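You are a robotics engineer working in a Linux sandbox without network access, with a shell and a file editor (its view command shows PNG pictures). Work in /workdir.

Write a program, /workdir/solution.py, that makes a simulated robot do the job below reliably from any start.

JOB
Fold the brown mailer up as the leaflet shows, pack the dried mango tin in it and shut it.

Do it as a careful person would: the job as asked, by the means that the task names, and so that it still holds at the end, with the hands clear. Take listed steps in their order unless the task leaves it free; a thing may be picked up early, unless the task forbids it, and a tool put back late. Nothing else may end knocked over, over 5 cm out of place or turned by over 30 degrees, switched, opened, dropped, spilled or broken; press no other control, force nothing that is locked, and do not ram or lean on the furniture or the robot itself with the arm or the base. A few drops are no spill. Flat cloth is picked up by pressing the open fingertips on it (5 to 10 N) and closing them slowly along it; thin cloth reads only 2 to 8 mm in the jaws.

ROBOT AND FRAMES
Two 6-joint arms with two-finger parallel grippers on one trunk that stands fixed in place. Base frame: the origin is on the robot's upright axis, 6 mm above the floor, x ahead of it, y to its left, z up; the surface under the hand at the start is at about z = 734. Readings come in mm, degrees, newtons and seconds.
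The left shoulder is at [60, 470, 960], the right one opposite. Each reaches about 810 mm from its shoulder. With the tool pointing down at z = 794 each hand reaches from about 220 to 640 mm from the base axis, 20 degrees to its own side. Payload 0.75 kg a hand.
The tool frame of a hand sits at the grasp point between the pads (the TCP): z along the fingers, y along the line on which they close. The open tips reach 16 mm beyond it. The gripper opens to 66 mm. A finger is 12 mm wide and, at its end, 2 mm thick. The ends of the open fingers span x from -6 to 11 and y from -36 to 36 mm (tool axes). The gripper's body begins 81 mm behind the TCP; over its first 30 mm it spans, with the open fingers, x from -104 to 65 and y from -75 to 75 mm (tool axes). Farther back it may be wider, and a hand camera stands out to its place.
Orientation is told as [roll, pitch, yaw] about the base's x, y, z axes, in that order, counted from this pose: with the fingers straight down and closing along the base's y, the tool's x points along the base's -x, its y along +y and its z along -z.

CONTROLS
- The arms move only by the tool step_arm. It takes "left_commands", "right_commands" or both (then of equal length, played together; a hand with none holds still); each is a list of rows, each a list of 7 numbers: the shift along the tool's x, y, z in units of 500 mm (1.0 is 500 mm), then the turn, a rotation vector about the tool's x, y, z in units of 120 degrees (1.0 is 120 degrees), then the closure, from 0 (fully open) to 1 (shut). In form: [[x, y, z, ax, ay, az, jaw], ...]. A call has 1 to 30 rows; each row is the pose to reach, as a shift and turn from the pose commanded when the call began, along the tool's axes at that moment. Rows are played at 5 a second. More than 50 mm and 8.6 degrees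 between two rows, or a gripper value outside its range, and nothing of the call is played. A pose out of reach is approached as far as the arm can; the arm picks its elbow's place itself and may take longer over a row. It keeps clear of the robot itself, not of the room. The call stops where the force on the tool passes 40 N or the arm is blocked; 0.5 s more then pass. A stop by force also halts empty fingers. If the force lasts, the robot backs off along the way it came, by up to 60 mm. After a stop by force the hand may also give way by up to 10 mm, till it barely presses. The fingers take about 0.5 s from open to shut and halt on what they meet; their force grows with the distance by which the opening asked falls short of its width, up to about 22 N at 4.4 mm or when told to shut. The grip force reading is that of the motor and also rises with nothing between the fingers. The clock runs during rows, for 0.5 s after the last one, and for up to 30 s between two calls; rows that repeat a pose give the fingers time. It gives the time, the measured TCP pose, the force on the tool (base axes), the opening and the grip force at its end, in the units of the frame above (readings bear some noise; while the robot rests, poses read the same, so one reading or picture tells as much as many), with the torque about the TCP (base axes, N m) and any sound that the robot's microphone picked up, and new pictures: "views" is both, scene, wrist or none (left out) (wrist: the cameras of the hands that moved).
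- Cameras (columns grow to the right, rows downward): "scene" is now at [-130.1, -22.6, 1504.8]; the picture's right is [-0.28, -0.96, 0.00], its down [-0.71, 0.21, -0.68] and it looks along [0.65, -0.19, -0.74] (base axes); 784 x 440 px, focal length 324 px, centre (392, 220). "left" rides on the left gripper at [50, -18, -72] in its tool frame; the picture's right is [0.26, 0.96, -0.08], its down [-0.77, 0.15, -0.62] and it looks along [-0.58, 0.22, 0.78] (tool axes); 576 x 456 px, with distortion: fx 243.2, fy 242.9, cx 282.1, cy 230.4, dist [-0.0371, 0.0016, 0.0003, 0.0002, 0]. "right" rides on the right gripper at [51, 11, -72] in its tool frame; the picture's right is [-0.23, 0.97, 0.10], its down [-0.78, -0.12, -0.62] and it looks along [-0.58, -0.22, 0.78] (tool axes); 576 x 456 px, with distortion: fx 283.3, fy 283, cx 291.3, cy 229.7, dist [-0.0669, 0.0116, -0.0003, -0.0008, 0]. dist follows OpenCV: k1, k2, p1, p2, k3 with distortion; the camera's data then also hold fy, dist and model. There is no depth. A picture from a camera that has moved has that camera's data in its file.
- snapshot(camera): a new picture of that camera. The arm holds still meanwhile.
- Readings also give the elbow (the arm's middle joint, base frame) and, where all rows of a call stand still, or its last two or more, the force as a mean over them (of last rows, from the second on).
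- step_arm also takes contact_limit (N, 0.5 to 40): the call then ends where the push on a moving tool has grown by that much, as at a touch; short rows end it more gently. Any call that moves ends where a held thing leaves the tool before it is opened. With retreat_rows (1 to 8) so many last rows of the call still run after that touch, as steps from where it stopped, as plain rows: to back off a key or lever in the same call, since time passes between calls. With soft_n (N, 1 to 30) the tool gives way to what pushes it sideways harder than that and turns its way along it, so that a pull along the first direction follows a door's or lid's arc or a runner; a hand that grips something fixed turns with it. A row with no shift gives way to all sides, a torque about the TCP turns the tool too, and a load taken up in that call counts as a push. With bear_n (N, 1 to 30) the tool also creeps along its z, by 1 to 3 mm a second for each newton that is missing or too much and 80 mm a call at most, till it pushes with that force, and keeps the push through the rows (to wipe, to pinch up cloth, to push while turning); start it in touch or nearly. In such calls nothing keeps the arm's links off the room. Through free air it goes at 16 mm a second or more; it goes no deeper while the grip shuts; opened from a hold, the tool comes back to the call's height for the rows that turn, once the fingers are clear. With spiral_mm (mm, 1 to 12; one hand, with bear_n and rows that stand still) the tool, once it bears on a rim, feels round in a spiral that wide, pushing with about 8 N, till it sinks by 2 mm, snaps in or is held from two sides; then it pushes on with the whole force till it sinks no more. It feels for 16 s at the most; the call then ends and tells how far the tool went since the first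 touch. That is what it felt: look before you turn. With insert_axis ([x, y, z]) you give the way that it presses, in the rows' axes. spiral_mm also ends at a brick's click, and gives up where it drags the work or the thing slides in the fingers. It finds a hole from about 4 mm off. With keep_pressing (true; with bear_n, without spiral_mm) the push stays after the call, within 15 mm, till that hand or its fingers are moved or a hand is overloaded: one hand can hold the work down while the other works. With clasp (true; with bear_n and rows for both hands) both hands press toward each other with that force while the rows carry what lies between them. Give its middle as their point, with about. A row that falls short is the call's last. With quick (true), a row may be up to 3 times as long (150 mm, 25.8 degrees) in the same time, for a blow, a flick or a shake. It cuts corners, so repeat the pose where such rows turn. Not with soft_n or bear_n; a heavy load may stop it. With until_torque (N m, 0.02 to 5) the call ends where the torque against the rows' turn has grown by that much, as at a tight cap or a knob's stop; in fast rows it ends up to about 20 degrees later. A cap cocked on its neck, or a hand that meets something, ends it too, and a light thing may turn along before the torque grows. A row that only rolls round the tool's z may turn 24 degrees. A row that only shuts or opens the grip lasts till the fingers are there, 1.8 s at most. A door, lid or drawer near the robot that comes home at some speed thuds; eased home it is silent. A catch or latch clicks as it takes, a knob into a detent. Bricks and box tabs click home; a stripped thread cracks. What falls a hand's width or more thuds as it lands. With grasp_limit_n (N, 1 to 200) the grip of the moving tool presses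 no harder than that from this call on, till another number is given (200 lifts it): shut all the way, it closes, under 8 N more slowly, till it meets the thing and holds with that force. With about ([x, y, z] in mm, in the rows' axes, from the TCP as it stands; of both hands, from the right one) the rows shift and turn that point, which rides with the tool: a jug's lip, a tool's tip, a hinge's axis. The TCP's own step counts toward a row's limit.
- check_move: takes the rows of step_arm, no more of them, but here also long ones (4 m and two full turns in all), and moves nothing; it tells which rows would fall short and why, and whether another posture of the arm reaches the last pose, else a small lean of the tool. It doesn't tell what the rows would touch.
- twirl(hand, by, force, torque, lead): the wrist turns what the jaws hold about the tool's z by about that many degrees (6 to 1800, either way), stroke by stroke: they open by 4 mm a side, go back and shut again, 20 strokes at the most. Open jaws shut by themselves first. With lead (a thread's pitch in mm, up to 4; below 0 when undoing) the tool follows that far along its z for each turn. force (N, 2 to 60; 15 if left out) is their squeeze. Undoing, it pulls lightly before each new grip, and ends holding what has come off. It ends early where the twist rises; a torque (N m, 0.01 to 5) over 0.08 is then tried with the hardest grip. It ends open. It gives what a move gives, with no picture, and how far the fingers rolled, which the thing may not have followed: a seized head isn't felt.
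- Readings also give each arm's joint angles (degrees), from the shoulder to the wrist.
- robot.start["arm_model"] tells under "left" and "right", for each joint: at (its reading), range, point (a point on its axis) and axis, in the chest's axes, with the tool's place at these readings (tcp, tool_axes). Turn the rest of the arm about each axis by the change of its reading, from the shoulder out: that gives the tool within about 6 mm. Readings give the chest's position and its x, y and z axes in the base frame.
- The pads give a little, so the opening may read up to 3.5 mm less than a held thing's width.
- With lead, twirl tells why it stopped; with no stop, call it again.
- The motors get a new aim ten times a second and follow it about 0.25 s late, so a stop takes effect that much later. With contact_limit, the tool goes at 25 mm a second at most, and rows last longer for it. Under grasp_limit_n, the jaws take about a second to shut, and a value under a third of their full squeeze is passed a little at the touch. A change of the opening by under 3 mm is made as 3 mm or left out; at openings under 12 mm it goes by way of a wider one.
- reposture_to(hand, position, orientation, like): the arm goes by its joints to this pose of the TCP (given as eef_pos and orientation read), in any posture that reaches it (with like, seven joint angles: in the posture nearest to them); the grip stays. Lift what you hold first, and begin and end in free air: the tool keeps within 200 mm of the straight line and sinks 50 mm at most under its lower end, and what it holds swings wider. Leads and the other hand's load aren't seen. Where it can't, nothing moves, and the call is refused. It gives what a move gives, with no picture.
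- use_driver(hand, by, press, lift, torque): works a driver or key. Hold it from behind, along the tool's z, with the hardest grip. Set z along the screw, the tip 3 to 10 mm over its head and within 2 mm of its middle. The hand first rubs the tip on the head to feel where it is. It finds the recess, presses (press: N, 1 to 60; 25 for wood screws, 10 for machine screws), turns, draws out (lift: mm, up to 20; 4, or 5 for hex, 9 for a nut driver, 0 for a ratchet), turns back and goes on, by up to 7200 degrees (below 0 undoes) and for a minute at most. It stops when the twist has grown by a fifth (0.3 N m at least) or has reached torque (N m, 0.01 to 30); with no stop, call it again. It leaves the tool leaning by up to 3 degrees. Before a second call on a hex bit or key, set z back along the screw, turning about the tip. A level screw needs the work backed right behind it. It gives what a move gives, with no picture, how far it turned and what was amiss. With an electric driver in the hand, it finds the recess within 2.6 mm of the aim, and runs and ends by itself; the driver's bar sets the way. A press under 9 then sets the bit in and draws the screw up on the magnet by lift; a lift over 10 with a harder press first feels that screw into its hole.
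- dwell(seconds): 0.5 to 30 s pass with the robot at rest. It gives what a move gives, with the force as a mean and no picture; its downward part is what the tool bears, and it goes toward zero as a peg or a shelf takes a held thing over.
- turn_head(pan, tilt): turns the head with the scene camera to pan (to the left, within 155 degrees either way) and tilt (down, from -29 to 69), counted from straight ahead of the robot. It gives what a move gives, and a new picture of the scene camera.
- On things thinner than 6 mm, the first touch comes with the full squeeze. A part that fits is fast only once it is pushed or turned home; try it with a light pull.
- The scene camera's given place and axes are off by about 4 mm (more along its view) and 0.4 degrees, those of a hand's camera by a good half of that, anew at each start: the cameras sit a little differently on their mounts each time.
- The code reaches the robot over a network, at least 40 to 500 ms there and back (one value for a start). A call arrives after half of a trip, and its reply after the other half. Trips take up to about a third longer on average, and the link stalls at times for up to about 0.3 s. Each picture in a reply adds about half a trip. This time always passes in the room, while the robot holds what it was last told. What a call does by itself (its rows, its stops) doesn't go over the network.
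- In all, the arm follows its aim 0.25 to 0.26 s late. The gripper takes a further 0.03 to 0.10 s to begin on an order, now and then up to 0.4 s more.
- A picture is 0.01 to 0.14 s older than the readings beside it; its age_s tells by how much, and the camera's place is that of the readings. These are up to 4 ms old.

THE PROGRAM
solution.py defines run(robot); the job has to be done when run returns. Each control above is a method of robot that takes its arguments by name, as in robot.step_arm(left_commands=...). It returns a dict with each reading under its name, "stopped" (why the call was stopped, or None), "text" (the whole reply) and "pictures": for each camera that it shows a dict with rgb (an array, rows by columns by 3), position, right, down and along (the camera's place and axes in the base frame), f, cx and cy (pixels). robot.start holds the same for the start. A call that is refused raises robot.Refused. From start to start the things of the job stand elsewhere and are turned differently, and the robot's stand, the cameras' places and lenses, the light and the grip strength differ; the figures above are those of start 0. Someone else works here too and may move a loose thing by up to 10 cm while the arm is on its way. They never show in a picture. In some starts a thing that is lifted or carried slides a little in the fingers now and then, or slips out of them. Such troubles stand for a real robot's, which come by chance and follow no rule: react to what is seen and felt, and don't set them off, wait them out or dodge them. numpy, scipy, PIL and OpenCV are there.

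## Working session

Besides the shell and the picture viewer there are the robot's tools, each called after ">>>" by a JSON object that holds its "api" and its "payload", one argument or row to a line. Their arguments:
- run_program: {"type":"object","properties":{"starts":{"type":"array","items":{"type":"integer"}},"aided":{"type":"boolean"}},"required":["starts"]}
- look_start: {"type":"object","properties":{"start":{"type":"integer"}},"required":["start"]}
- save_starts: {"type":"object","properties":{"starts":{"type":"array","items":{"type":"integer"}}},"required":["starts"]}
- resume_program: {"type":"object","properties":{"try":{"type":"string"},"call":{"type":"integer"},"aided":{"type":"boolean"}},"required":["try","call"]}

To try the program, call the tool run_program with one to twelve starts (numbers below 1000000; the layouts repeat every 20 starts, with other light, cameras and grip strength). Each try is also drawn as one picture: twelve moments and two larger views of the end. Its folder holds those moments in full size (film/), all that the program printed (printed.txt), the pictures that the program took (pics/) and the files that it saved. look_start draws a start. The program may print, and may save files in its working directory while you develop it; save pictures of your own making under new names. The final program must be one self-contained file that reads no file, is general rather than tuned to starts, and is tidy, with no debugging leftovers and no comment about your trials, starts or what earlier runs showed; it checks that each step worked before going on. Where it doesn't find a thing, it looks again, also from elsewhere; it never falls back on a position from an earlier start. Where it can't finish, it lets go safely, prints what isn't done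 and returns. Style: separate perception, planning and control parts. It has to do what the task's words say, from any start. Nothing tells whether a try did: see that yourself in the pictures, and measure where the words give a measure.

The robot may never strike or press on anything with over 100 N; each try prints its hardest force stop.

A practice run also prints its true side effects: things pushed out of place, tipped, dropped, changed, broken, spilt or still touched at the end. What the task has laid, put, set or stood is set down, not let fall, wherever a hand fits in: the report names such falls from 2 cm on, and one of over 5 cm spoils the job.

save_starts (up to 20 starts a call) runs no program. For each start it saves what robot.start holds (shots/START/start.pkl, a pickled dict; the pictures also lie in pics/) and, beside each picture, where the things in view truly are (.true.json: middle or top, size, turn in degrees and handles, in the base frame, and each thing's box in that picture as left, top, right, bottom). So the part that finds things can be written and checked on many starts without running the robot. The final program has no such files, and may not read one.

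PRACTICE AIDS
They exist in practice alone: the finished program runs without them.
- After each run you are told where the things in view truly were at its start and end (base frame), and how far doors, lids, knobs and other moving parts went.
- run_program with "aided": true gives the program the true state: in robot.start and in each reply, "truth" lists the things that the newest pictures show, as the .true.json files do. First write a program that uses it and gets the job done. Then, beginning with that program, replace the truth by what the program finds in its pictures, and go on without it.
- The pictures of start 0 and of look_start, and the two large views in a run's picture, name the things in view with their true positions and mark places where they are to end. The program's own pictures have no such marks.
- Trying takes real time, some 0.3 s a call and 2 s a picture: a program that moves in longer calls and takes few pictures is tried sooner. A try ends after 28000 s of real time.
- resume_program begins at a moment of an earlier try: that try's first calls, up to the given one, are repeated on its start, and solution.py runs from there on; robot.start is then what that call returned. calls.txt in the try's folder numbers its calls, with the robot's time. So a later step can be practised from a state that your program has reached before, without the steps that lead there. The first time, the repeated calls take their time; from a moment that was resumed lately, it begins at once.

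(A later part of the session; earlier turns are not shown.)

View /tmp/m.png

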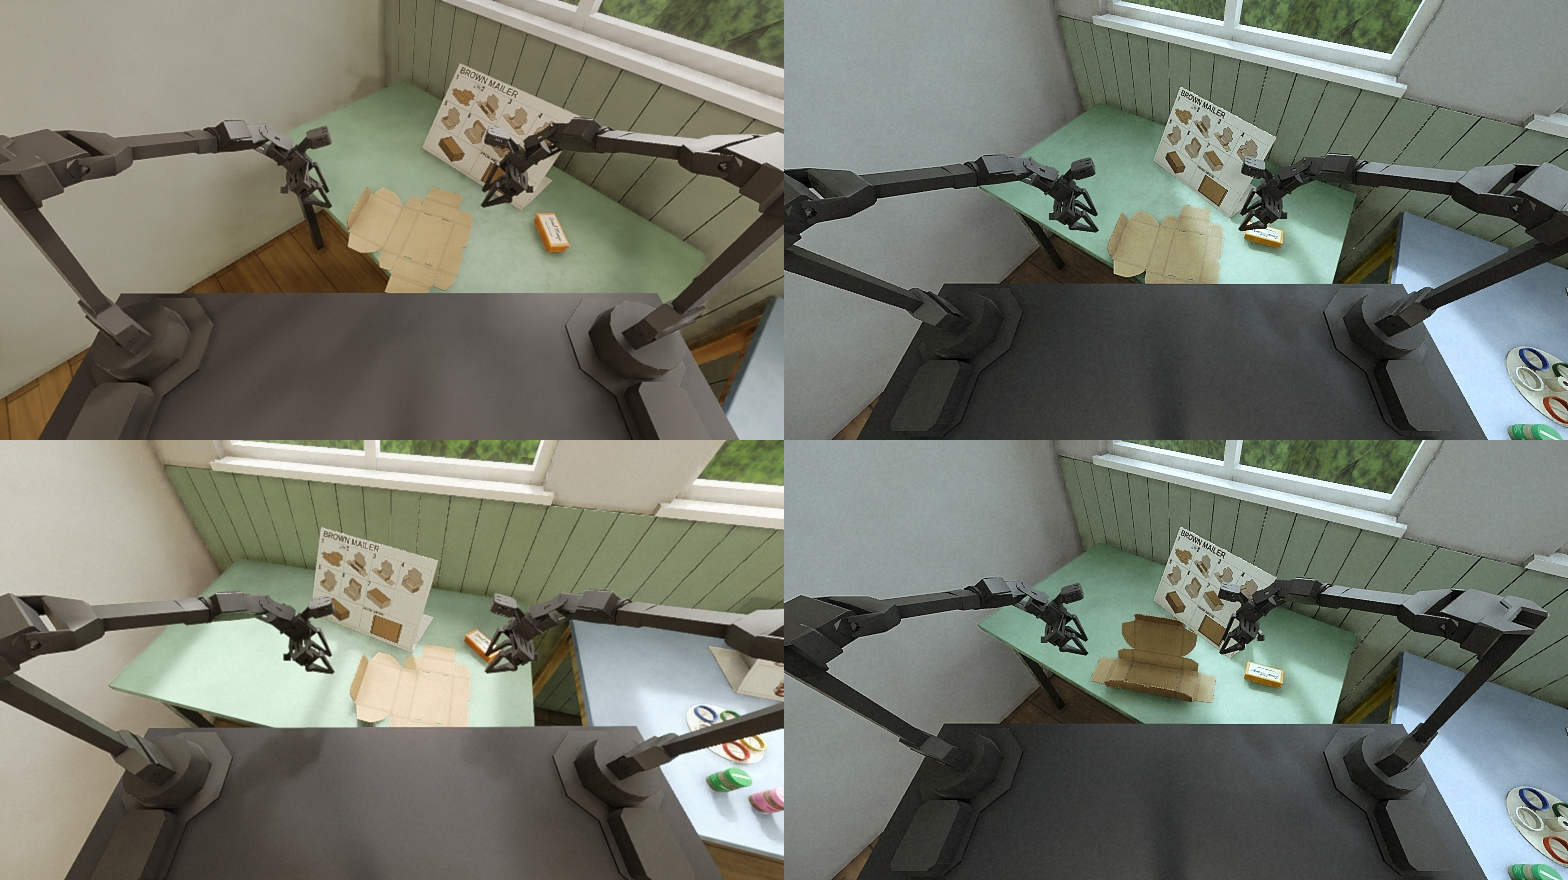

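```bash
cd /workdir && wc -l src/*.py && cat src/*.py > solution.py && python3 -c "import solution" && cat src/70_job.py src/80_run.py
```

```text
   74 src/10_base.py
  155 src/20_mailer.py
   91 src/30_arm.py
  314 src/40_belief.py
  218 src/45_find.py
   62 src/47_eyes.py
  233 src/50_plan.py
  205 src/55_choose.py
  178 src/60_control.py
  440 src/70_job.py
   12 src/80_run.py
 1982 total
# ======================================================================================
# The job
# ======================================================================================
class Job:
    def __init__(self, robot):
        self.robot, self.belief = robot, Belief()
        self.arms, self.eyes, self.plan = Arms(robot, self.belief), Eyes(self.belief), Planner(self.belief)
        self.locked, self.parked, self.packed = set(), False, False

    @property
    def mailer(self):
        return self.belief.mailer

    def look(self, outcome=None):
        return self.eyes.track(self.arms.pictures(), outcome or {})

    def hand_at(self, direction):
        """The hand on the side to which this direction of the mailer points."""
        return 'left' if (self.mailer.axes @ direction)[1] > 0 else 'right'

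    def travel(self, goals, mailer=None):
        routes = {}
        for hand, goal in goals.items():
            other = OTHER[hand]
            obstacles = [body(other, goals.get(other, self.arms.aim(other))), self.plan.tin_points(), (mailer or self.mailer).surface()]
            poses = self.plan.route(hand, self.arms.aim(hand), goal, np.vstack(obstacles))
            routes[hand] = [(self.arms.joints(hand, pose), pose.gap) for pose in poses]
        self.arms.swing(routes)

    def follow(self, paths, **options):
        """Move along paths that are given in the mailer's frame."""
        mailer = self.mailer
        self.arms.move({hand: [in_world(pose, mailer) for pose in path] for hand, path in paths.items()}, **options)

    def approach(self, poses):
        before = self.mailer
        self.travel({hand: in_world(pose, before) for hand, pose in poses.items()})
        self.look()
        if norm((self.mailer.state - before.state)[:4] * [1, 1, 0, 3]) > 20:
            raise Setback('the mailer has been moved')

    def touch_down(self, poses):
        self.approach({hand: shifted(pose, HOVER * Z) for hand, pose in poses.items()})
        self.arms.land({hand: in_world(pose, self.mailer) for hand, pose in poses.items()})
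        self.follow({hand: [pose._replace(push=pose.push / 2), pose] for hand, pose in poses.items()})

    def lift_off(self, hands, height=HOVER):
        self.arms.move({hand: [shifted(self.arms.aim(hand), rise * Z) for rise in (2, height)] for hand in hands})

    def search(self, find):
        """With the hands drawn back, look from one viewpoint after another till find succeeds on the pictures."""
        for k, (pan, tilt, ahead) in enumerate(VIEWPOINTS, 1):
            self.travel({hand: shifted(rest_pose(hand), ahead * X) for hand in HANDS})
            self.robot.turn_head(pan=pan, tilt=tilt)
            try:
                return find(self.arms.pictures())
            except Setback:
                if k == len(VIEWPOINTS):
                    raise
            finally:
                if pan:
                    self.robot.turn_head(pan=0, tilt=VIEWPOINTS[0][1])

    def survey(self):
        for hand in HANDS:
            find_fingers(View(hand, self.robot.start, self.belief), self.belief, self.robot.start)
        self.search(self.eyes.survey)
        self.crosswise = self.plan.station(self.mailer, (0, 180), (0, 65, 0), crosswise_trials)
        walled = self.mailer.bent({'front': 88, 'back': 88, 'lid': -25, 'tuck': 60})
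        self.lengthwise = self.plan.station(walled, (-90,), (0, 0, 0), lengthwise_trials)

    def find_tin(self):
        self.search(self.eyes.locate_tin)
        self.packed = norm(self.belief.tin[:2] - self.mailer.origin[:2]) < 40

    def pick_tin(self, hand, flip, lean):
        place = self.belief.tin
        self.travel({hand: shifted(tin_grip(hand, place + flip * Z, self.belief.x[2], lean), 50 * Z)})
        for _ in range(3):
            self.eyes.locate_tin(self.arms.pictures())
            miss = self.belief.tin - place
            miss[2] = wrap(miss[2], 180)
            if norm(miss) > 30:
                raise Setback('the tin has been moved')
            self.belief.tin = place = place + miss
            grip = tin_grip(hand, place + flip * Z, self.belief.x[2], lean)
            self.arms.move({hand: [shifted(grip, 40 * Z)]})
            if norm(miss) < 4:
                break
        self.arms.move({hand: [grip]}, stride=8)
        if self.arms.actual(hand).p[2] > grip.p[2] + 8:
            raise Setback('a finger came down on the tin')
        self.arms.move({hand: [grip._replace(gap=0)]}, pause=2)
        if not self.holds_tin(hand):
            raise Setback('the tin is not in the fingers')

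    def holds_tin(self, hand):
        return self.arms.aim(hand).gap < 50 < self.arms.actual(hand).gap < 60

    def park_tin(self):
        trials = [(hand, in_world(pose, state)) for state, poses in ((self.crosswise, crosswise_trials), (self.lengthwise, lengthwise_trials))
                  for hand, pose in poses(state)]
        place = self.plan.parking([self.mailer, self.crosswise, self.lengthwise], trials, self.lengthwise.state[[0, 1, 3]])
        self.parked = place is None
        if self.parked:
            return
        _, hand, flip, lean = self.plan.tin_grips([self.belief.tin, place])
        self.pick_tin(hand, flip, lean)
        down = tin_grip(hand, place + flip * Z, self.belief.x[2], lean)._replace(gap=0)
        self.belief.tin = None
        self.carry(hand, [in_mailer(shifted(pose, 16 * Z), self.mailer) for pose in (self.arms.aim(hand), down)], stride=20)
        self.set_tin_down(hand, down)
        self.belief.tin, self.parked = place, True

    def set_tin_down(self, hand, pose):
        self.arms.move({hand: [pose._replace(push=-6 * Z)]}, stride=6)
        self.arms.move({hand: [pose._replace(gap=OPEN)]}, pause=2)
        self.arms.move({hand: [shifted(self.arms.aim(hand), 50 * Z)]}, stride=12)

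    def drag_blank(self):
        spots, states = self.plan.drag(self.crosswise)
        own = self.mailer.unplaced()
        self.touch_down({hand: Pose(spot, self.mailer.axes.T @ drag_pose(hand, own, spot).R, 0, -12 * Z)
                         for hand, spot in spots.items()})
        self.arms.move(drag_paths(spots, [self.mailer.placed(*state.origin[:2], state.yaw) for state in states]), stride=15)
        self.belief.reset([0, 1, 3], states[-1].state[[0, 1, 3]], [8, 8, 4])
        self.lift_off(spots)

    def work(self, hand, path, holder, **options):
        self.follow({hand: path, OTHER[hand]: braced(holder, path)}, **options)

    def lift_lid(self):
        """With the other hand holding the blank down, prise the flat lid up so that it stays off the table."""
        hand = self.hand_at(Y)
        for attempt, (lean, force) in enumerate(((18, 8), (22, 8), (14, 9), (20, 10))):
            slide, lift, leave = prise_paths(hand, lean, force)
            if attempt:
                self.touch_down({hand: slide[0]})
                holder = in_mailer(self.arms.aim(OTHER[hand]), self.mailer)
            else:
                holder = self.plan.holder(OTHER[hand], [(0, 10)], [self.mailer], slide + lift[-1:])
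                self.touch_down({hand: slide[0], OTHER[hand]: holder})
            for path, stride in ((slide[1:], 3), (lift, 10), (leave, 25)):
                self.work(hand, path, holder, stride=stride)
            self.belief.loosen(5, 2)
            self.look(LID_UP)
            if lid_is_up(self.mailer):
                break
        self.lift_off(HANDS)

    def bend_lid(self):
        hand = self.hand_at(Y)
        path = bending_path(hand, self.mailer)
        holder = self.plan.holder(OTHER[hand], [(0, 10)], [self.mailer], path)
        self.travel({hand: in_world(shifted(path[0], 12 * Z), self.mailer)})
        self.touch_down({OTHER[hand]: holder})
        self.work(hand, path, holder, stride=6)
        self.lift_off([OTHER[hand]])

    def crease_tuck(self):
        flat = self.mailer.bent({'back': 0, 'lid': 0})
        hinge = Hinge(flat, 'tuck', 0)
        hand = self.hand_at(Y)
        fold = fold_path(hand, hinge, 33, 25, 125, gap=40)
        holder = self.plan.holder(OTHER[hand], [(0, 165)], [flat.bent({'tuck': 125})], fold[::2])
        self.approach({hand: spatula(hand, Y, hinge.at(65, 15)), OTHER[hand]: shifted(holder, 50 * Z)})
        self.follow({hand: [spatula(hand, Y, hinge.at(radius, 0) + 7 * Z) for radius in (60, 32)]}, stride=12)
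        self.follow({OTHER[hand]: [shifted(holder, 0), holder]}, stride=10)
        self.work(hand, fold, holder, stride=4)
        self.work(hand, [spatula(hand, Y, hinge.at(33, 80, 2)), spatula(hand, Y, hinge.at(70, 25))], holder)
        self.lift_off([OTHER[hand]], 50)

    def raise_walls(self, lasts=(150, 150)):
        hinges = [Hinge(FLAT, name, 24) for name in ('front', 'back')]
        (front, back), (a, b) = hinges, [self.hand_at(hinge.out) for hinge in hinges]
        if self.mailer['back'] < 40:
            path = [spatula(a, -Y, front.at(radius, 0) + 3 * Z) for radius in (68, 46)] + fold_path(a, front, 45, 12, 26, gap=OPEN)
            path += fold_path(a, front, 41, 45, 130, gap=40) + overfold_path(a, front, EARS_TOUCH)[:1]
            holder = self.plan.holder(b, [(24, 18)], [self.mailer.bent({'front': angle}) for angle in (90, 140)], path[::2])
            self.travel({a: in_world(shifted(path[0], 12 * Z), self.mailer)})
            seesaw = self.plan.holder(b, [(24, 128)], [self.mailer], path[:1])
            self.touch_down({b: seesaw})
            self.follow({a: path[:2]}, stride=6)
            self.follow({b: [shifted(seesaw, 30 * Z), shifted(holder, HOVER * Z), shifted(holder, 0), holder]}, stride=12)
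            self.work(a, path[2:], holder, stride=3.5)
            self.belief.expect({'front': EARS_TOUCH}, 3)
            self.lift_off([b])
            path = chain_path(b, self.mailer, range(10, 65, 9))
            self.travel({b: in_world(shifted(path[0], HOVER * Z), self.mailer)})
            self.follow({b: path}, stride=10)
            self.belief.expect({'front': 141, 'back': 98, 'lid': 10}, 4.5)
            self.belief.expect({('front ear', side): -12 for side in (-1, 1)}, 4.5)
            self.belief.loosen(8, 3)
            self.look()
            self.follow({b: fold_path(b, back, WALL_RADIUS, 100, EARS_TOUCH)}, stride=3.5)
        else:
            self.approach({hand: spatula(hand, hinge.out, hinge.at(110, 15), AJAR) for hand, hinge in zip((a, b), hinges)})
            self.follow({hand: fold_path(hand, hinge, WALL_RADIUS, 60, EARS_TOUCH) for hand, hinge in zip((a, b), hinges)}, stride=3.5)
        self.follow({hand: overfold_path(hand, hinge, last) for hand, hinge, last in zip((a, b), hinges, lasts)}, stride=2, pause=8)
        self.follow({hand: [spatula(hand, hinge.out, hinge.at(radius, angle, 3), AJAR) for radius, angle in ((37, 125), (37, 90), (60, 35), (110, 20))]
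                     for hand, hinge in zip((a, b), hinges)})

    def pinch_front(self, hand, lean):
        self.approach({hand: shifted(wall_pinch(hand, self.mailer, lean), 45 * Z)._replace(gap=40)})
        pinch = wall_pinch(hand, self.mailer, lean)
        self.follow({hand: [pinch._replace(gap=40), pinch]}, stride=10, pause=2)
        if not .5 < self.arms.actual(hand).gap < 6:
            raise Setback('the front wall is not in the fingers')
        return pinch

    def place_tray(self, goal):
        """Slide and turn the mailer by its front wall."""
        def grips(hand, lean):
            pinch, start = wall_pinch(hand, self.mailer, lean), self.mailer
            return [in_world(pinch, start.placed(*(start.origin + (goal.origin - start.origin) * share)[:2],
                                                 start.yaw + wrap(goal.yaw - start.yaw) * share))
                    for share in np.linspace(0, 1, 7)]

        hand, lean = min(product(HANDS, (10, 0, 20, -10)), key=lambda way: self.plan.effort(way[0], grips(*way)))
        self.pinch_front(hand, lean)
        path = grips(hand, lean)
        self.arms.move({hand: path + [path[-1]._replace(gap=40)]}, stride=10, twist=4)
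        self.lift_off([hand], 45)
        self.belief.reset([0, 1, 3], goal.state[[0, 1, 3]], [8, 8, 4])

    def fold_ear(self, ear, last=162):
        hand = self.hand_at(ear[1] * X)
        path = ear_path(hand, self.mailer, ear, last)
        holder = self.plan.holder(OTHER[hand], [(-25 * ear[1], -10)], [self.mailer], path[-3:])
        self.travel({hand: in_world(path[0], self.mailer)})
        self.touch_down({OTHER[hand]: holder})
        self.work(hand, ear_path(hand, self.mailer, ear, last)[:-1], holder, stride=5)
        self.work(hand, ear_path(hand, self.mailer, ear, last)[-1:], holder, stride=10)
        self.lift_off([OTHER[hand]], 60)

    def loosen_side(self, side):
        hand = self.hand_at(side * X)
        path = loosen_path(hand, side)
        self.travel({hand: in_world(shifted(path[0], 10 * Z), self.mailer)})
        pinch = self.pinch_front(OTHER[hand], 10)
        self.follow({OTHER[hand]: [tilted(pinch, side)], hand: path[:1]}, stride=8)
        self.follow({hand: path[1:2]}, stride=10)
        self.follow({OTHER[hand]: [pinch, pinch._replace(push=-HOLD * Z)], hand: path[1:3]}, stride=8)
        self.work(hand, path[3:], pinch._replace(push=-HOLD * Z), stride=6)
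        self.follow({OTHER[hand]: [pinch, pinch._replace(gap=40)]})
        self.lift_off([OTHER[hand]], 45)

    def roll_side(self, side):
        hand = self.hand_at(side * X)
        other = OTHER[hand]
        self.approach({hand: shifted(standing_path(hand, self.mailer, side)[0], 10 * Z),
                       other: clamp_path(other, self.mailer, -side)[0]})
        *clamp, firm, easy, free, away = [in_world(pose, self.mailer) for pose in clamp_path(other, self.mailer, -side)]
        self.arms.move({other: clamp + [firm]}, stride=5)
        self.belief.loosen(5, 4)
        self.look({'back': 91})
        tip, roll, rock, stroke, leave = rolling_paths(hand, side)
        self.arms.clicks = 0
        self.work(hand, standing_path(hand, self.mailer, side), in_mailer(firm, self.mailer), stride=7)
        self.work(hand, tip, in_mailer(firm, self.mailer), stride=4, twist=3)
        self.arms.move({other: [easy]})
        self.belief.expect({('front ear', side): 89, ('back ear', side): 89}, 1.5)
        self.belief.expect({('outer', side): 87, ('top', side): 76, ('inner', side): self.mailer['inner', side] + 8}, 4.5)
        self.belief.loosen(10, 7)
        self.look()
        for path in (roll, rock, rock):
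            self.work(hand, path, in_mailer(easy, self.mailer), stride=4, twist=3, pause=2)
            if closed := 7 < self.arms.actual(hand).gap < 11:
                break
        if closed:
            self.follow({hand: stroke}, stride=1.5, grasp_limit_n=10)
            self.follow({hand: stroke[-1:]}, pause=3, grasp_limit_n=6)
        self.arms.move({other: [free, away, shifted(away, 40 * SIDE[other] * Y)]}, stride=12)
        if not closed:
            raise Setback('the side wall does not close round its ears')
        self.follow({hand: leave}, stride=10, grasp_limit_n=200)

    def seat_side(self, side):
        hand = self.hand_at(side * X)
        path = seat_path(hand, side)
        self.approach({hand: path[0]})
        self.follow({hand: path}, stride=6, pause=6)
        self.lift_off([hand])
        if not self.arms.clicks:
            raise Setback('the tabs do not click into their slots')
        self.locked.add(side)

    def fold_wing(self, side, last=160):
        hand = self.hand_at(side * X)
        landing, holder = prop_path(OTHER[hand], -side)
        self.travel({hand: in_world(shifted(wing_path(hand, self.mailer, side, last)[0][0], 15 * side * X), self.mailer)})
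        self.touch_down({OTHER[hand]: landing})
        self.follow({OTHER[hand]: [holder]}, twist=3)
        self.belief.expect({'lid': min(self.mailer['lid'], -20)}, 4.5)
        self.look()
        sweep, leave = wing_path(hand, self.mailer, side, last)
        self.work(hand, sweep, holder, stride=5)
        self.work(hand, leave, holder, stride=12)
        self.follow({OTHER[hand]: [landing]}, twist=4)
        self.lift_off([OTHER[hand]], 65)

    def carry(self, hand, path, **options):
        self.follow({hand: path}, **options)
        if not self.holds_tin(hand):
            raise Setback('the tin has slipped from the fingers')

    def pack_tin(self):
        box = self.mailer.state[[0, 1, 3]]
        (_, hand, flip, lean), way = min((self.plan.tin_grips([self.belief.tin, box + way * Z]), way) for way in (0, 180))
        self.pick_tin(hand, flip, lean)
        mailer = self.mailer
        held = in_mailer(shifted(self.arms.aim(hand), 16 * Z), mailer)
        grip = in_mailer(tin_grip(hand, mailer.state[[0, 1, 3]] + (way + flip) * Z, mailer.origin[2], lean), mailer)
        path = packing_path(grip, np.sign(held.p[0]))
        wide = shifted(held, X * (max(held.p[0], path[0].p[0], key=abs) - held.p[0]))
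        self.belief.tin = None
        try:
            self.carry(hand, [held, wide, path[0]], stride=20)
            self.look()
            self.carry(hand, path[1:3], stride=20)
            self.carry(hand, path[3:], stride=8)
            if self.arms.actual(hand).p[2] > self.mailer.world(path[-1].p)[2] + 8:
                raise Setback('the tin does not go down into the tray')
        except Setback:
            if 50 < self.arms.actual(hand).gap < 60:
                inside = abs(self.mailer.local(self.arms.actual(hand).p)[0]) < 100
                self.carry(hand, path[2 * inside::-1], stride=12)
                self.set_tin_down(hand, shifted(self.arms.aim(hand), -16 * Z))
            raise
        self.packed = True
        self.follow({hand: [path[-1]._replace(gap=63, push=0 * Z)]}, pause=2)
        self.follow({hand: [pose._replace(gap=63) for pose in path[-2:0:-1]]}, stride=12)

    def shut_lid(self):
        hand = min(HANDS, key=lambda hand: self.plan.effort(hand, [in_world(pose, self.mailer) for pose in shutting_path(hand, self.mailer)]))
        self.approach({hand: shutting_path(hand, self.mailer)[0]})
        self.follow({hand: shutting_path(hand, self.mailer) + pressing_path(hand)}, stride=4, twist=3, pause=8)
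        self.lift_off([hand], 40)

    def lies_at(self, goal, point, slack=1):
        miss = np.r_[(self.mailer.world(point) - goal.world(point))[:2], wrap(self.mailer.yaw - goal.yaw)]
        return (abs(miss) < np.multiply([15, 30, 7], slack)).all()

    def undone(self):
        """The steps that are still to do, in their order."""
        mailer = self.mailer
        if self.belief.tin is None and not self.packed:
            yield Step('find the tin', self.find_tin, {})
        if not self.parked:
            yield Step('put the tin aside', self.park_tin, {})
        if min(mailer['front'], mailer['back']) < 62:
            if mailer['front'] < 40 and not self.lies_at(self.crosswise, BLANK_MIDDLE, 2.5 if lid_is_up(mailer) else 1):
                yield Step('lay the blank straight', self.drag_blank, {})
            if mailer['tuck'] < 30 and mailer['back'] < 30:
                if not lid_is_up(mailer):
                    yield Step('get the lid off the table', self.lift_lid, {})
                yield Step('crease the tuck', self.crease_tuck, {'tuck': 65})
            elif not lid_is_up(mailer):
                yield Step('bend the lid up', self.bend_lid, LID_UP)
            yield Step('raise the front and back walls', self.raise_walls, WALLS_UP)
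        if not self.packed and not self.lies_at(self.lengthwise, 0 * X, 1.7):
            yield Step('turn the tray to face the robot', partial(self.place_tray, self.lengthwise), {})
        for ear in EARS:
            if mailer[ear] < 68:
                yield Step(f'fold {called(ear)} in', partial(self.fold_ear, ear), {ear: 88})
        for side in sorted({-1, 1} - self.locked):
            if mailer['outer', side] < 5:
                yield Step(f'get {called(("side", side))} off the table', partial(self.loosen_side, side),
                           {('outer', side): 12, ('top', side): 6, ('inner', side): 6})
            if mailer['outer', side] < 80:
                yield Step(f'roll {called(("side", side))} over', partial(self.roll_side, side),
                           dict.fromkeys(['back', ('outer', side), ('top', side), ('inner', side)], 90))
            yield Step(f'press {called(("side", side))} home', partial(self.seat_side, side), {})
        for side in (-1, 1):
            if mailer['wing', side] < 76:
                yield Step(f'fold {called(("wing", side))}', partial(self.fold_wing, side), {('wing', side): 88})
        if not self.packed:
            yield Step('pack the tin', self.pack_tin, {})
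        if mailer['lid'] < 85:
            yield Step('shut the lid', self.shut_lid, {'lid': 91, 'tuck': 89})

    def back_off(self):
        """Let go, and draw the fingers out the way they point."""
        for hand in HANDS:
            pose = self.arms.actual(hand)
            if pose.p[2] < self.belief.x[2] + 135:
                free = pose._replace(gap=OPEN if pose.gap > 1 else 0)
                with suppress(Setback):
                    self.arms.move({hand: [free, shifted(free, 15 * Z - 50 * pose.R[:, 2])]}, stride=12, grasp_limit_n=200)

    def inspect(self, outcome):
        hoped = self.mailer.bent(outcome)
        focus = hoped.world(BLANK_MIDDLE * (hoped['back'] < 40)) * [1, .7, 1]
        self.travel({hand: watch_pose(hand, focus) for hand in HANDS}, hoped)
        self.belief.loosen(4, 2, 3)
        for side in self.locked:
            self.belief.expect(locked_side(side), .3)
        try:
            self.look(outcome)
        except Setback:
            self.belief.loosen(10, 5, 8)
            self.search(partial(self.eyes.track, outcome=outcome))

    def complete(self):
        tries = Counter()
        while step := next(self.undone(), None):
            tries[step.name] += 1
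            if tries[step.name] > ATTEMPTS:
                return
            self.attempt(step)

    def attempt(self, step):
        try:
            step.action()
        except Setback as setback:
            print(f'Trying to {step.name}: {setback}.')
            self.back_off()
        self.inspect(step.outcome)


ATTEMPTS = 8
VIEWPOINTS = [(0, 52, 0), (-25, 48, 90), (25, 48, -30), (0, 60, 160)]
EARS = [(ear, side) for side in (1, -1) for ear in ('front ear', 'back ear')]
LID_UP = {'back': 7, 'lid': 3}
WALLS_UP = {'front': 87, 'back': 77, 'lid': -12, 'tuck': 50, **dict(zip(EARS, (-12, -4) * 2))}
Step = namedtuple('Step', 'name action outcome')


def lid_is_up(mailer):
    return Hinge(mailer, 'tuck', 0).centre[2] > 17


def locked_side(side):
    return dict.fromkeys(['front', 'back'] + [(name, side) for name in ('front ear', 'back ear', 'outer', 'top', 'inner')], 90)


def called(part):
    return f'the {"left" if part[1] < 0 else "right"} {part[0]}'


def run(robot):
    job = Job(robot)
    try:
        job.survey()
        job.complete()
    except Setback as setback:
        print(f'Giving up: {setback}.')
        job.back_off()
    with suppress(Setback):
        job.travel({hand: rest_pose(hand) for hand in HANDS})
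    undone = [step.name for step in job.undone()] if job.belief.site else ['find the mailer, and all that follows']
    print('Not done: ' + '; '.join(undone) + '.' if undone else 'The mailer is folded, packed and shut.')
```

>>> {"api": "run_program", "payload": {
  "starts": [14,15,16,17]
}}

```text
start 14: the program ran to its end; ended at 785 s after 188 calls; force stops 0; side effects: none; picture: runs/089_start14/film.png
truly, at the start (base frame, mm): brown mailer middle [317.0, 125.0, 744.0], turned -65.0 degrees; dried mango tin middle [522.0, -57.0, 759.0], turned 14.0 degrees; brown mailer inside top [320.0, 127.0, 745.0], turned -65.0 degrees; brown mailer left lid wing middle [426.0, 284.0, 744.0], turned to 0.0 degrees (shut 90.0, open 0.0); oregano jar middle [278.0, -827.0, 776.0], turned -93.0 degrees; brown mailer left back ear middle [344.0, 261.0, 744.0], turned to 0.0 degrees (shut 90.0, open 0.0); brown mailer lid middle [466.0, 193.0, 744.0], turned to -0.0 degrees (shut 90.0, open 0.0); brown mailer tuck flap middle [537.0, 226.0, 744.0], turned to -0.0 degrees (shut 90.0, open 0.0); brown mailer back wall middle [392.0, 160.0, 744.0], turned to -0.0 degrees (shut 90.0, open 0.0); brown mailer left outer wall middle [268.0, 232.0, 744.0], turned to -0.0 degrees (shut 90.0, open 0.0); brown mailer left wall top middle [255.0, 259.0, 744.0], turned to 0.0 degrees (shut 90.0, open 0.0); brown mailer left inner wall middle [243.0, 286.0, 744.0], turned to 0.0 degrees (shut 90.0, open 0.0); nutmeg jar middle [249.0, -906.0, 776.0], turned -84.0 degrees; brown mailer right lid wing middle [508.0, 104.0, 744.0], turned to 0.0 degrees (shut 90.0, open 0.0); large carousel tray middle [434.0, -915.0, 759.0], turned -93.0 degrees; brown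 mailer right back ear middle [437.0, 57.0, 744.0], turned to 0.0 degrees (shut 90.0, open 0.0)
truly, at the end (base frame, mm): brown mailer middle [394.0, -45.0, 744.0], turned -89.0 degrees; dried mango tin middle [574.0, -249.0, 759.0], turned 37.0 degrees; brown mailer inside top [398.0, -45.0, 745.0], turned -89.0 degrees; brown mailer right inner wall middle [397.0, -222.0, 744.0], turned to -0.0 degrees (shut 90.0, open 0.0); brown mailer right front ear middle [353.0, -133.0, 776.0], turned to 91.6 degrees (shut 90.0, open 0.0); brown mailer right wall top middle [396.0, -193.0, 744.0], turned to -0.0 degrees (shut 90.0, open 0.0); brown mailer right outer wall middle [396.0, -163.0, 744.0], turned to 0.0 degrees (shut 90.0, open 0.0); brown mailer right lid wing middle [499.0, -142.0, 817.0], turned to -1.3 degrees (shut 90.0, open 0.0); brown mailer left inner wall middle [391.0, 131.0, 744.0], turned to -0.0 degrees (shut 90.0, open 0.0); brown mailer right back ear middle [476.0, -156.0, 751.0], turned to -1.5 degrees (shut 90.0, open 0.0); brown mailer left front ear middle [325.0, 66.0, 767.0], turned to -2.0 degrees (shut 90.0, open 0.0); brown mailer left wall top middle [391.0, 102.0, 744.0], turned to -0.0 degrees (shut 90.0, open 0.0); brown mailer front wall middle [328.0, -46.0, 768.0], turned to 68.9 degrees (shut 90.0, open 0.0); brown mailer tuck flap middle [479.0, -44.0, 888.0], turned to 37.7 degrees (shut 90.0, open 0.0); brown mailer left outer wall middle [392.0, 72.0, 744.0], turned to 0.2 degrees (shut 90.0, open 0.0); brown mailer left lid wing middle [496.0, 55.0, 817.0], turned to -1.3 degrees (shut 90.0, open 0.0)
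truly, parts that move: brown mailer left lid wing turns from 90 (shut) to 0 (open) degrees: 0 at the start, -1.4 to 0.1 on the way, -1.3 at the end; brown mailer left back ear turns from 90 (shut) to 0 (open) degrees: 0 at the start, 0 to 0.1 on the way, 0.1 at the end; brown mailer lid turns from 90 (shut) to 0 (open) degrees: -0 at the start, -0 to 131.4 on the way, 74.2 at the end; brown mailer tuck flap turns from 90 (shut) to 0 (open) degrees: -0 at the start, -0 to 129.4 on the way, 37.7 at the end; brown mailer back wall turns from 90 (shut) to 0 (open) degrees: -0 at the start, -0.4 to 41.9 on the way, 19.1 at the end; brown mailer left outer wall turns from 90 (shut) to 0 (open) degrees: -0 at the start, -0 to 0.3 on the way, 0.2 at the end; brown mailer left wall top turns from 90 (shut) to 0 (open) degrees: 0 at the start, 0 to 0 on the way, -0 at the end; brown mailer left inner wall turns from 90 (shut) to 0 (open) degrees: 0 at the start, 0 to 0 on the way, -0 at the end
Trying to raise the front and back walls: the mailer is not where it should be.
Not done: fold the right back ear in; fold the left front ear in; fold the left back ear in; get the left side off the table; roll the left side over; press the left side home; get the right side off the table; roll the right side over; press the right side home; fold the left wing; fold the right wing; pack the tin; shut the lid.

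start 15: the program ran to its end; ended at 801 s after 241 calls; force stops 0; side effects: none; picture: runs/089_start15/film.png
truly, at the start (base frame, mm): brown mailer middle [342.0, 79.0, 731.0], turned -13.0 degrees; dried mango tin middle [394.0, -135.0, 747.0], turned -85.0 degrees; brown mailer inside top [343.0, 83.0, 733.0], turned -13.0 degrees; brown mailer back wall middle [361.0, 160.0, 731.0], turned to -0.0 degrees (shut 90.0, open 0.0); brown mailer lid middle [380.0, 240.0, 731.0], turned to -0.0 degrees (shut 90.0, open 0.0); brown mailer right back ear middle [470.0, 133.0, 731.0], turned to 0.0 degrees (shut 90.0, open 0.0); brown mailer front wall middle [323.0, -1.0, 731.0], turned to 0.0 degrees (shut 90.0, open 0.0); brown mailer right lid wing middle [476.0, 218.0, 731.0], turned to 0.0 degrees (shut 90.0, open 0.0); brown mailer right front ear middle [433.0, -26.0, 731.0], turned to -0.0 degrees (shut 90.0, open 0.0); brown mailer left back ear middle [252.0, 185.0, 731.0], turned to 0.0 degrees (shut 90.0, open 0.0); brown mailer left lid wing middle [284.0, 263.0, 731.0], turned to 0.0 degrees (shut 90.0, open 0.0); brown mailer right outer wall middle [457.0, 52.0, 731.0], turned to -0.0 degrees (shut 90.0, open 0.0); brown mailer tuck flap middle [398.0, 315.0, 731.0], turned to -0.0 degrees (shut 90.0, open 0.0); brown mailer right wall top middle [486.0, 46.0, 731.0], turned to 0.0 degrees (shut 90.0, open 0.0); brown mailer left outer wall middle [228.0, 107.0, 731.0], turned to -0.0 degrees (shut 90.0, open 0.0); brown mailer left front ear middle [214.0, 26.0, 731.0], turned to -0.0 degrees (shut 90.0, open 0.0)
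truly, at the end (base frame, mm): brown mailer right wall top middle [380.0, -93.0, 784.0], turned to 92.8 degrees (shut 90.0, open 0.0); brown mailer left wall top middle [370.0, 82.0, 784.0], turned to 91.7 degrees (shut 90.0, open 0.0); brown mailer right outer wall middle [380.0, -96.0, 758.0], turned to 89.5 degrees (shut 90.0, open 0.0); brown mailer right lid wing middle [379.0, -85.0, 763.0], turned to 88.8 degrees (shut 90.0, open 0.0); brown mailer right inner wall middle [379.0, -89.0, 758.0], turned to 86.5 degrees (shut 90.0, open 0.0); brown mailer left outer wall middle [369.0, 86.0, 758.0], turned to 89.5 degrees (shut 90.0, open 0.0); brown mailer left inner wall middle [370.0, 79.0, 758.0], turned to 87.5 degrees (shut 90.0, open 0.0); brown mailer left lid wing middle [370.0, 75.0, 763.0], turned to 88.8 degrees (shut 90.0, open 0.0); brown mailer lid middle [375.0, -5.0, 782.0], turned to 91.1 degrees (shut 90.0, open 0.0); brown mailer front wall middle [318.0, -8.0, 758.0], turned to 89.1 degrees (shut 90.0, open 0.0); brown mailer tuck flap middle [321.0, -8.0, 757.0], turned to 88.5 degrees (shut 90.0, open 0.0)
truly, parts that move: brown mailer back wall turns from 90 (shut) to 0 (open) degrees: -0 at the start, -0 to 146.8 on the way, 91.3 at the end; brown mailer lid turns from 90 (shut) to 0 (open) degrees: -0 at the start, -51.2 to 91.1 on the way, 91.1 at the end; brown mailer right back ear turns from 90 (shut) to 0 (open) degrees: 0 at the start, -23 to 165.3 on the way, 89.5 at the end; brown mailer front wall turns from 90 (shut) to 0 (open) degrees: 0 at the start, 0 to 149.8 on the way, 89.1 at the end; brown mailer right lid wing turns from 90 (shut) to 0 (open) degrees: 0 at the start, 0 to 149.1 on the way, 88.8 at the end; brown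 mailer right front ear turns from 90 (shut) to 0 (open) degrees: -0 at the start, -30.6 to 170.3 on the way, 89.5 at the end; brown mailer left back ear turns from 90 (shut) to 0 (open) degrees: 0 at the start, -23 to 167.7 on the way, 89.5 at the end; brown mailer left lid wing turns from 90 (shut) to 0 (open) degrees: 0 at the start, 0 to 147.9 on the way, 88.8 at the end
The mailer is folded, packed and shut.

start 16: the program ran to its end; ended at 815 s after 248 calls; force stops 0; side effects: none; picture: runs/089_start16/film.png
truly, at the start (base frame, mm): brown mailer middle [302.0, 56.0, 744.0], turned -64.0 degrees; dried mango tin middle [521.0, -90.0, 759.0], turned -39.0 degrees; brown mailer inside top [306.0, 58.0, 745.0], turned -64.0 degrees; brown mailer right inner wall middle [379.0, -103.0, 744.0], turned to 0.0 degrees (shut 90.0, open 0.0); brown mailer right wall top middle [366.0, -76.0, 744.0], turned to 0.0 degrees (shut 90.0, open 0.0); brown mailer right outer wall middle [353.0, -49.0, 744.0], turned to -0.0 degrees (shut 90.0, open 0.0); brown mailer right front ear middle [277.0, -80.0, 744.0], turned to -0.0 degrees (shut 90.0, open 0.0); brown mailer right back ear middle [425.0, -9.0, 744.0], turned to 0.0 degrees (shut 90.0, open 0.0); brown mailer left back ear middle [327.0, 193.0, 744.0], turned to 0.0 degrees (shut 90.0, open 0.0); brown mailer left lid wing middle [409.0, 217.0, 744.0], turned to 0.0 degrees (shut 90.0, open 0.0); brown mailer right lid wing middle [494.0, 39.0, 744.0], turned to 0.0 degrees (shut 90.0, open 0.0); brown mailer back wall middle [377.0, 93.0, 744.0], turned to -0.0 degrees (shut 90.0, open 0.0); brown mailer lid middle [450.0, 128.0, 744.0], turned to -0.0 degrees (shut 90.0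, open 0.0); brown mailer left outer wall middle [251.0, 162.0, 744.0], turned to -0.0 degrees (shut 90.0, open 0.0); brown mailer left wall top middle [238.0, 189.0, 744.0], turned to 0.0 degrees (shut 90.0, open 0.0); brown mailer front wall middle [228.0, 21.0, 744.0], turned to 0.0 degrees (shut 90.0, open 0.0)
truly, at the end (base frame, mm): brown mailer left wall top middle [381.0, 87.0, 797.0], turned to 91.5 degrees (shut 90.0, open 0.0); brown mailer right wall top middle [393.0, -88.0, 797.0], turned to 93.0 degrees (shut 90.0, open 0.0); brown mailer left outer wall middle [381.0, 90.0, 771.0], turned to 89.5 degrees (shut 90.0, open 0.0); brown mailer left inner wall middle [381.0, 83.0, 771.0], turned to 87.7 degrees (shut 90.0, open 0.0); brown mailer left lid wing middle [382.0, 79.0, 775.0], turned to 88.8 degrees (shut 90.0, open 0.0); brown mailer right outer wall middle [393.0, -92.0, 771.0], turned to 89.5 degrees (shut 90.0, open 0.0); brown mailer right inner wall middle [393.0, -84.0, 771.0], turned to 86.3 degrees (shut 90.0, open 0.0); brown mailer right lid wing middle [393.0, -80.0, 775.0], turned to 88.8 degrees (shut 90.0, open 0.0); brown mailer lid middle [388.0, -1.0, 795.0], turned to 91.4 degrees (shut 90.0, open 0.0); brown mailer front wall middle [330.0, -5.0, 770.0], turned to 89.3 degrees (shut 90.0, open 0.0); brown mailer tuck flap middle [333.0, -4.0, 769.0], turned to 88.0 degrees (shut 90.0, open 0.0)
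truly, parts that move: brown mailer right inner wall turns from 90 (shut) to 0 (open) degrees: 0 at the start, 0 to 107 on the way, 86.3 at the end; brown mailer right wall top turns from 90 (shut) to 0 (open) degrees: 0 at the start, 0 to 94.3 on the way, 93 at the end; brown mailer right outer wall turns from 90 (shut) to 0 (open) degrees: -0 at the start, -0 to 90.3 on the way, 89.5 at the end; brown mailer right front ear turns from 90 (shut) to 0 (open) degrees: -0 at the start, -29.4 to 168.2 on the way, 89.5 at the end; brown mailer right back ear turns from 90 (shut) to 0 (open) degrees: 0 at the start, -17.8 to 166.9 on the way, 89.5 at the end; brown mailer left back ear turns from 90 (shut) to 0 (open) degrees: 0 at the start, -17.8 to 169.9 on the way, 89.5 at the end; brown mailer left lid wing turns from 90 (shut) to 0 (open) degrees: 0 at the start, 0 to 170.7 on the way, 88.8 at the end; brown mailer right lid wing turns from 90 (shut) to 0 (open) degrees: 0 at the start, 0 to 172 on the way, 88.8 at the end
Trying to pack the tin: the tin has been moved.
The mailer is folded, packed and shut.

start 17: the program ran to its end; ended at 336 s after 101 calls; force stops 2, the hardest at 40 N; side effects: none; picture: runs/089_start17/film.png
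truly, at the start (base frame, mm): brown mailer middle [270.0, 326.0, 742.0], turned -120.0 degrees; dried mango tin middle [234.0, -58.0, 758.0], turned -24.0 degrees; brown mailer inside top [273.0, 324.0, 743.0], turned -120.0 degrees; brown mailer left front ear middle [255.0, 464.0, 742.0], turned to -0.0 degrees (shut 90.0, open 0.0); brown mailer front wall middle [198.0, 367.0, 742.0], turned to 0.0 degrees (shut 90.0, open 0.0); brown mailer left outer wall middle [328.0, 428.0, 742.0], turned to -0.0 degrees (shut 90.0, open 0.0); brown mailer left wall top middle [343.0, 454.0, 742.0], turned to 0.0 degrees (shut 90.0, open 0.0); brown mailer left inner wall middle [358.0, 479.0, 742.0], turned to 0.0 degrees (shut 90.0, open 0.0); brown mailer left back ear middle [396.0, 382.0, 742.0], turned to 0.0 degrees (shut 90.0, open 0.0); brown mailer back wall middle [342.0, 284.0, 742.0], turned to -0.0 degrees (shut 90.0, open 0.0); brown mailer right outer wall middle [211.0, 224.0, 742.0], turned to -0.0 degrees (shut 90.0, open 0.0); oregano jar middle [160.0, -742.0, 774.0], turned -96.0 degrees; brown mailer right inner wall middle [181.0, 173.0, 742.0], turned to 0.0 degrees (shut 90.0, open 0.0); brown mailer right back ear middle [284.0, 188.0, 742.0], turned to 0.0 degrees (shut 90.0, open 0.0); brown mailer left lid wing middle [462.0, 328.0, 742.0], turned to 0.0 degrees (shut 90.0, open 0.0); brown mailer lid middle [412.0, 244.0, 742.0], turned to -0.0 degrees (shut 90.0, open 0.0)
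truly, at the end (base frame, mm): brown mailer middle [270.0, 326.0, 742.0], turned -120.0 degrees; dried mango tin middle [234.0, -59.0, 757.0], turned -25.0 degrees; brown mailer inside top [273.0, 324.0, 743.0], turned -120.0 degrees; brown mailer front wall middle [198.0, 367.0, 742.0], turned to 0.0 degrees (shut 90.0, open 0.0); brown mailer left outer wall middle [328.0, 428.0, 742.0], turned to -0.0 degrees (shut 90.0, open 0.0); brown mailer left front ear middle [255.0, 464.0, 742.0], turned to -0.0 degrees (shut 90.0, open 0.0); brown mailer back wall middle [342.0, 284.0, 742.0], turned to -0.0 degrees (shut 90.0, open 0.0); brown mailer left wall top middle [343.0, 454.0, 742.0], turned to 0.0 degrees (shut 90.0, open 0.0); brown mailer left back ear middle [396.0, 382.0, 742.0], turned to 0.0 degrees (shut 90.0, open 0.0); brown mailer left inner wall middle [358.0, 479.0, 742.0], turned to 0.0 degrees (shut 90.0, open 0.0); brown mailer right outer wall middle [211.0, 224.0, 742.0], turned to -0.0 degrees (shut 90.0, open 0.0); brown mailer right front ear middle [143.0, 270.0, 742.0], turned to -0.0 degrees (shut 90.0, open 0.0); brown mailer right back ear middle [284.0, 188.0, 742.0], turned to 0.0 degrees (shut 90.0, open 0.0); brown mailer right wall top middle [196.0, 198.0, 742.0], turned to 0.0 degrees (shut 90.0, open 0.0); brown mailer lid middle [412.0, 244.0, 742.0], turned to -0.0 degrees (shut 90.0, open 0.0); brown mailer left lid wing middle [462.0, 328.0, 742.0], turned to 0.0 degrees (shut 90.0, open 0.0)
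truly, parts that move: brown mailer left front ear turns from 90 (shut) to 0 (open) degrees: -0 at the start, -0 to -0 on the way, -0 at the end; brown mailer front wall turns from 90 (shut) to 0 (open) degrees: 0 at the start, 0 to 0 on the way, 0 at the end; brown mailer left outer wall turns from 90 (shut) to 0 (open) degrees: -0 at the start, -0 to -0 on the way, -0 at the end; brown mailer left wall top turns from 90 (shut) to 0 (open) degrees: 0 at the start, 0 to 0 on the way, 0 at the end; brown mailer left inner wall turns from 90 (shut) to 0 (open) degrees: 0 at the start, 0 to 0 on the way, 0 at the end; brown mailer left back ear turns from 90 (shut) to 0 (open) degrees: 0 at the start, 0 to 0 on the way, 0 at the end; brown mailer back wall turns from 90 (shut) to 0 (open) degrees: -0 at the start, -0 to -0 on the way, -0 at the end; brown mailer right outer wall turns from 90 (shut) to 0 (open) degrees: -0 at the start, -0 to -0 on the way, -0 at the end
Trying to put the tin aside: the move was stopped in row 4 (right hand): the force on the tool passed its limit at 40 N (the readings are from after the stop); the commanded pose is now the measured one.
Trying to put the tin aside: the tin is not to be seen.
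Trying to put the tin aside: the tin is not to be seen.
Trying to put the tin aside: the tin is not to be seen.
Trying to put the tin aside: the tin is not to be seen.
Trying to put the tin aside: the tin is not to be seen.
Trying to put the tin aside: the move was stopped in row 4 (right hand): the force on the tool passed its limit at 40 N (the readings are from after the stop); the commanded pose is now the measured one.
Trying to put the tin aside: the tin is not to be seen.
Not done: put the tin aside; lay the blank straight; get the lid off the table; crease the tuck; raise the front and back walls; turn the tray to face the robot; fold the right front ear in; fold the right back ear in; fold the left front ear in; fold the left back ear in; get the left side off the table; roll the left side over; press the left side home; get the right side off the table; roll the right side over; press the right side home; fold the left wing; fold the right wing; pack the tin; shut the lid.
```

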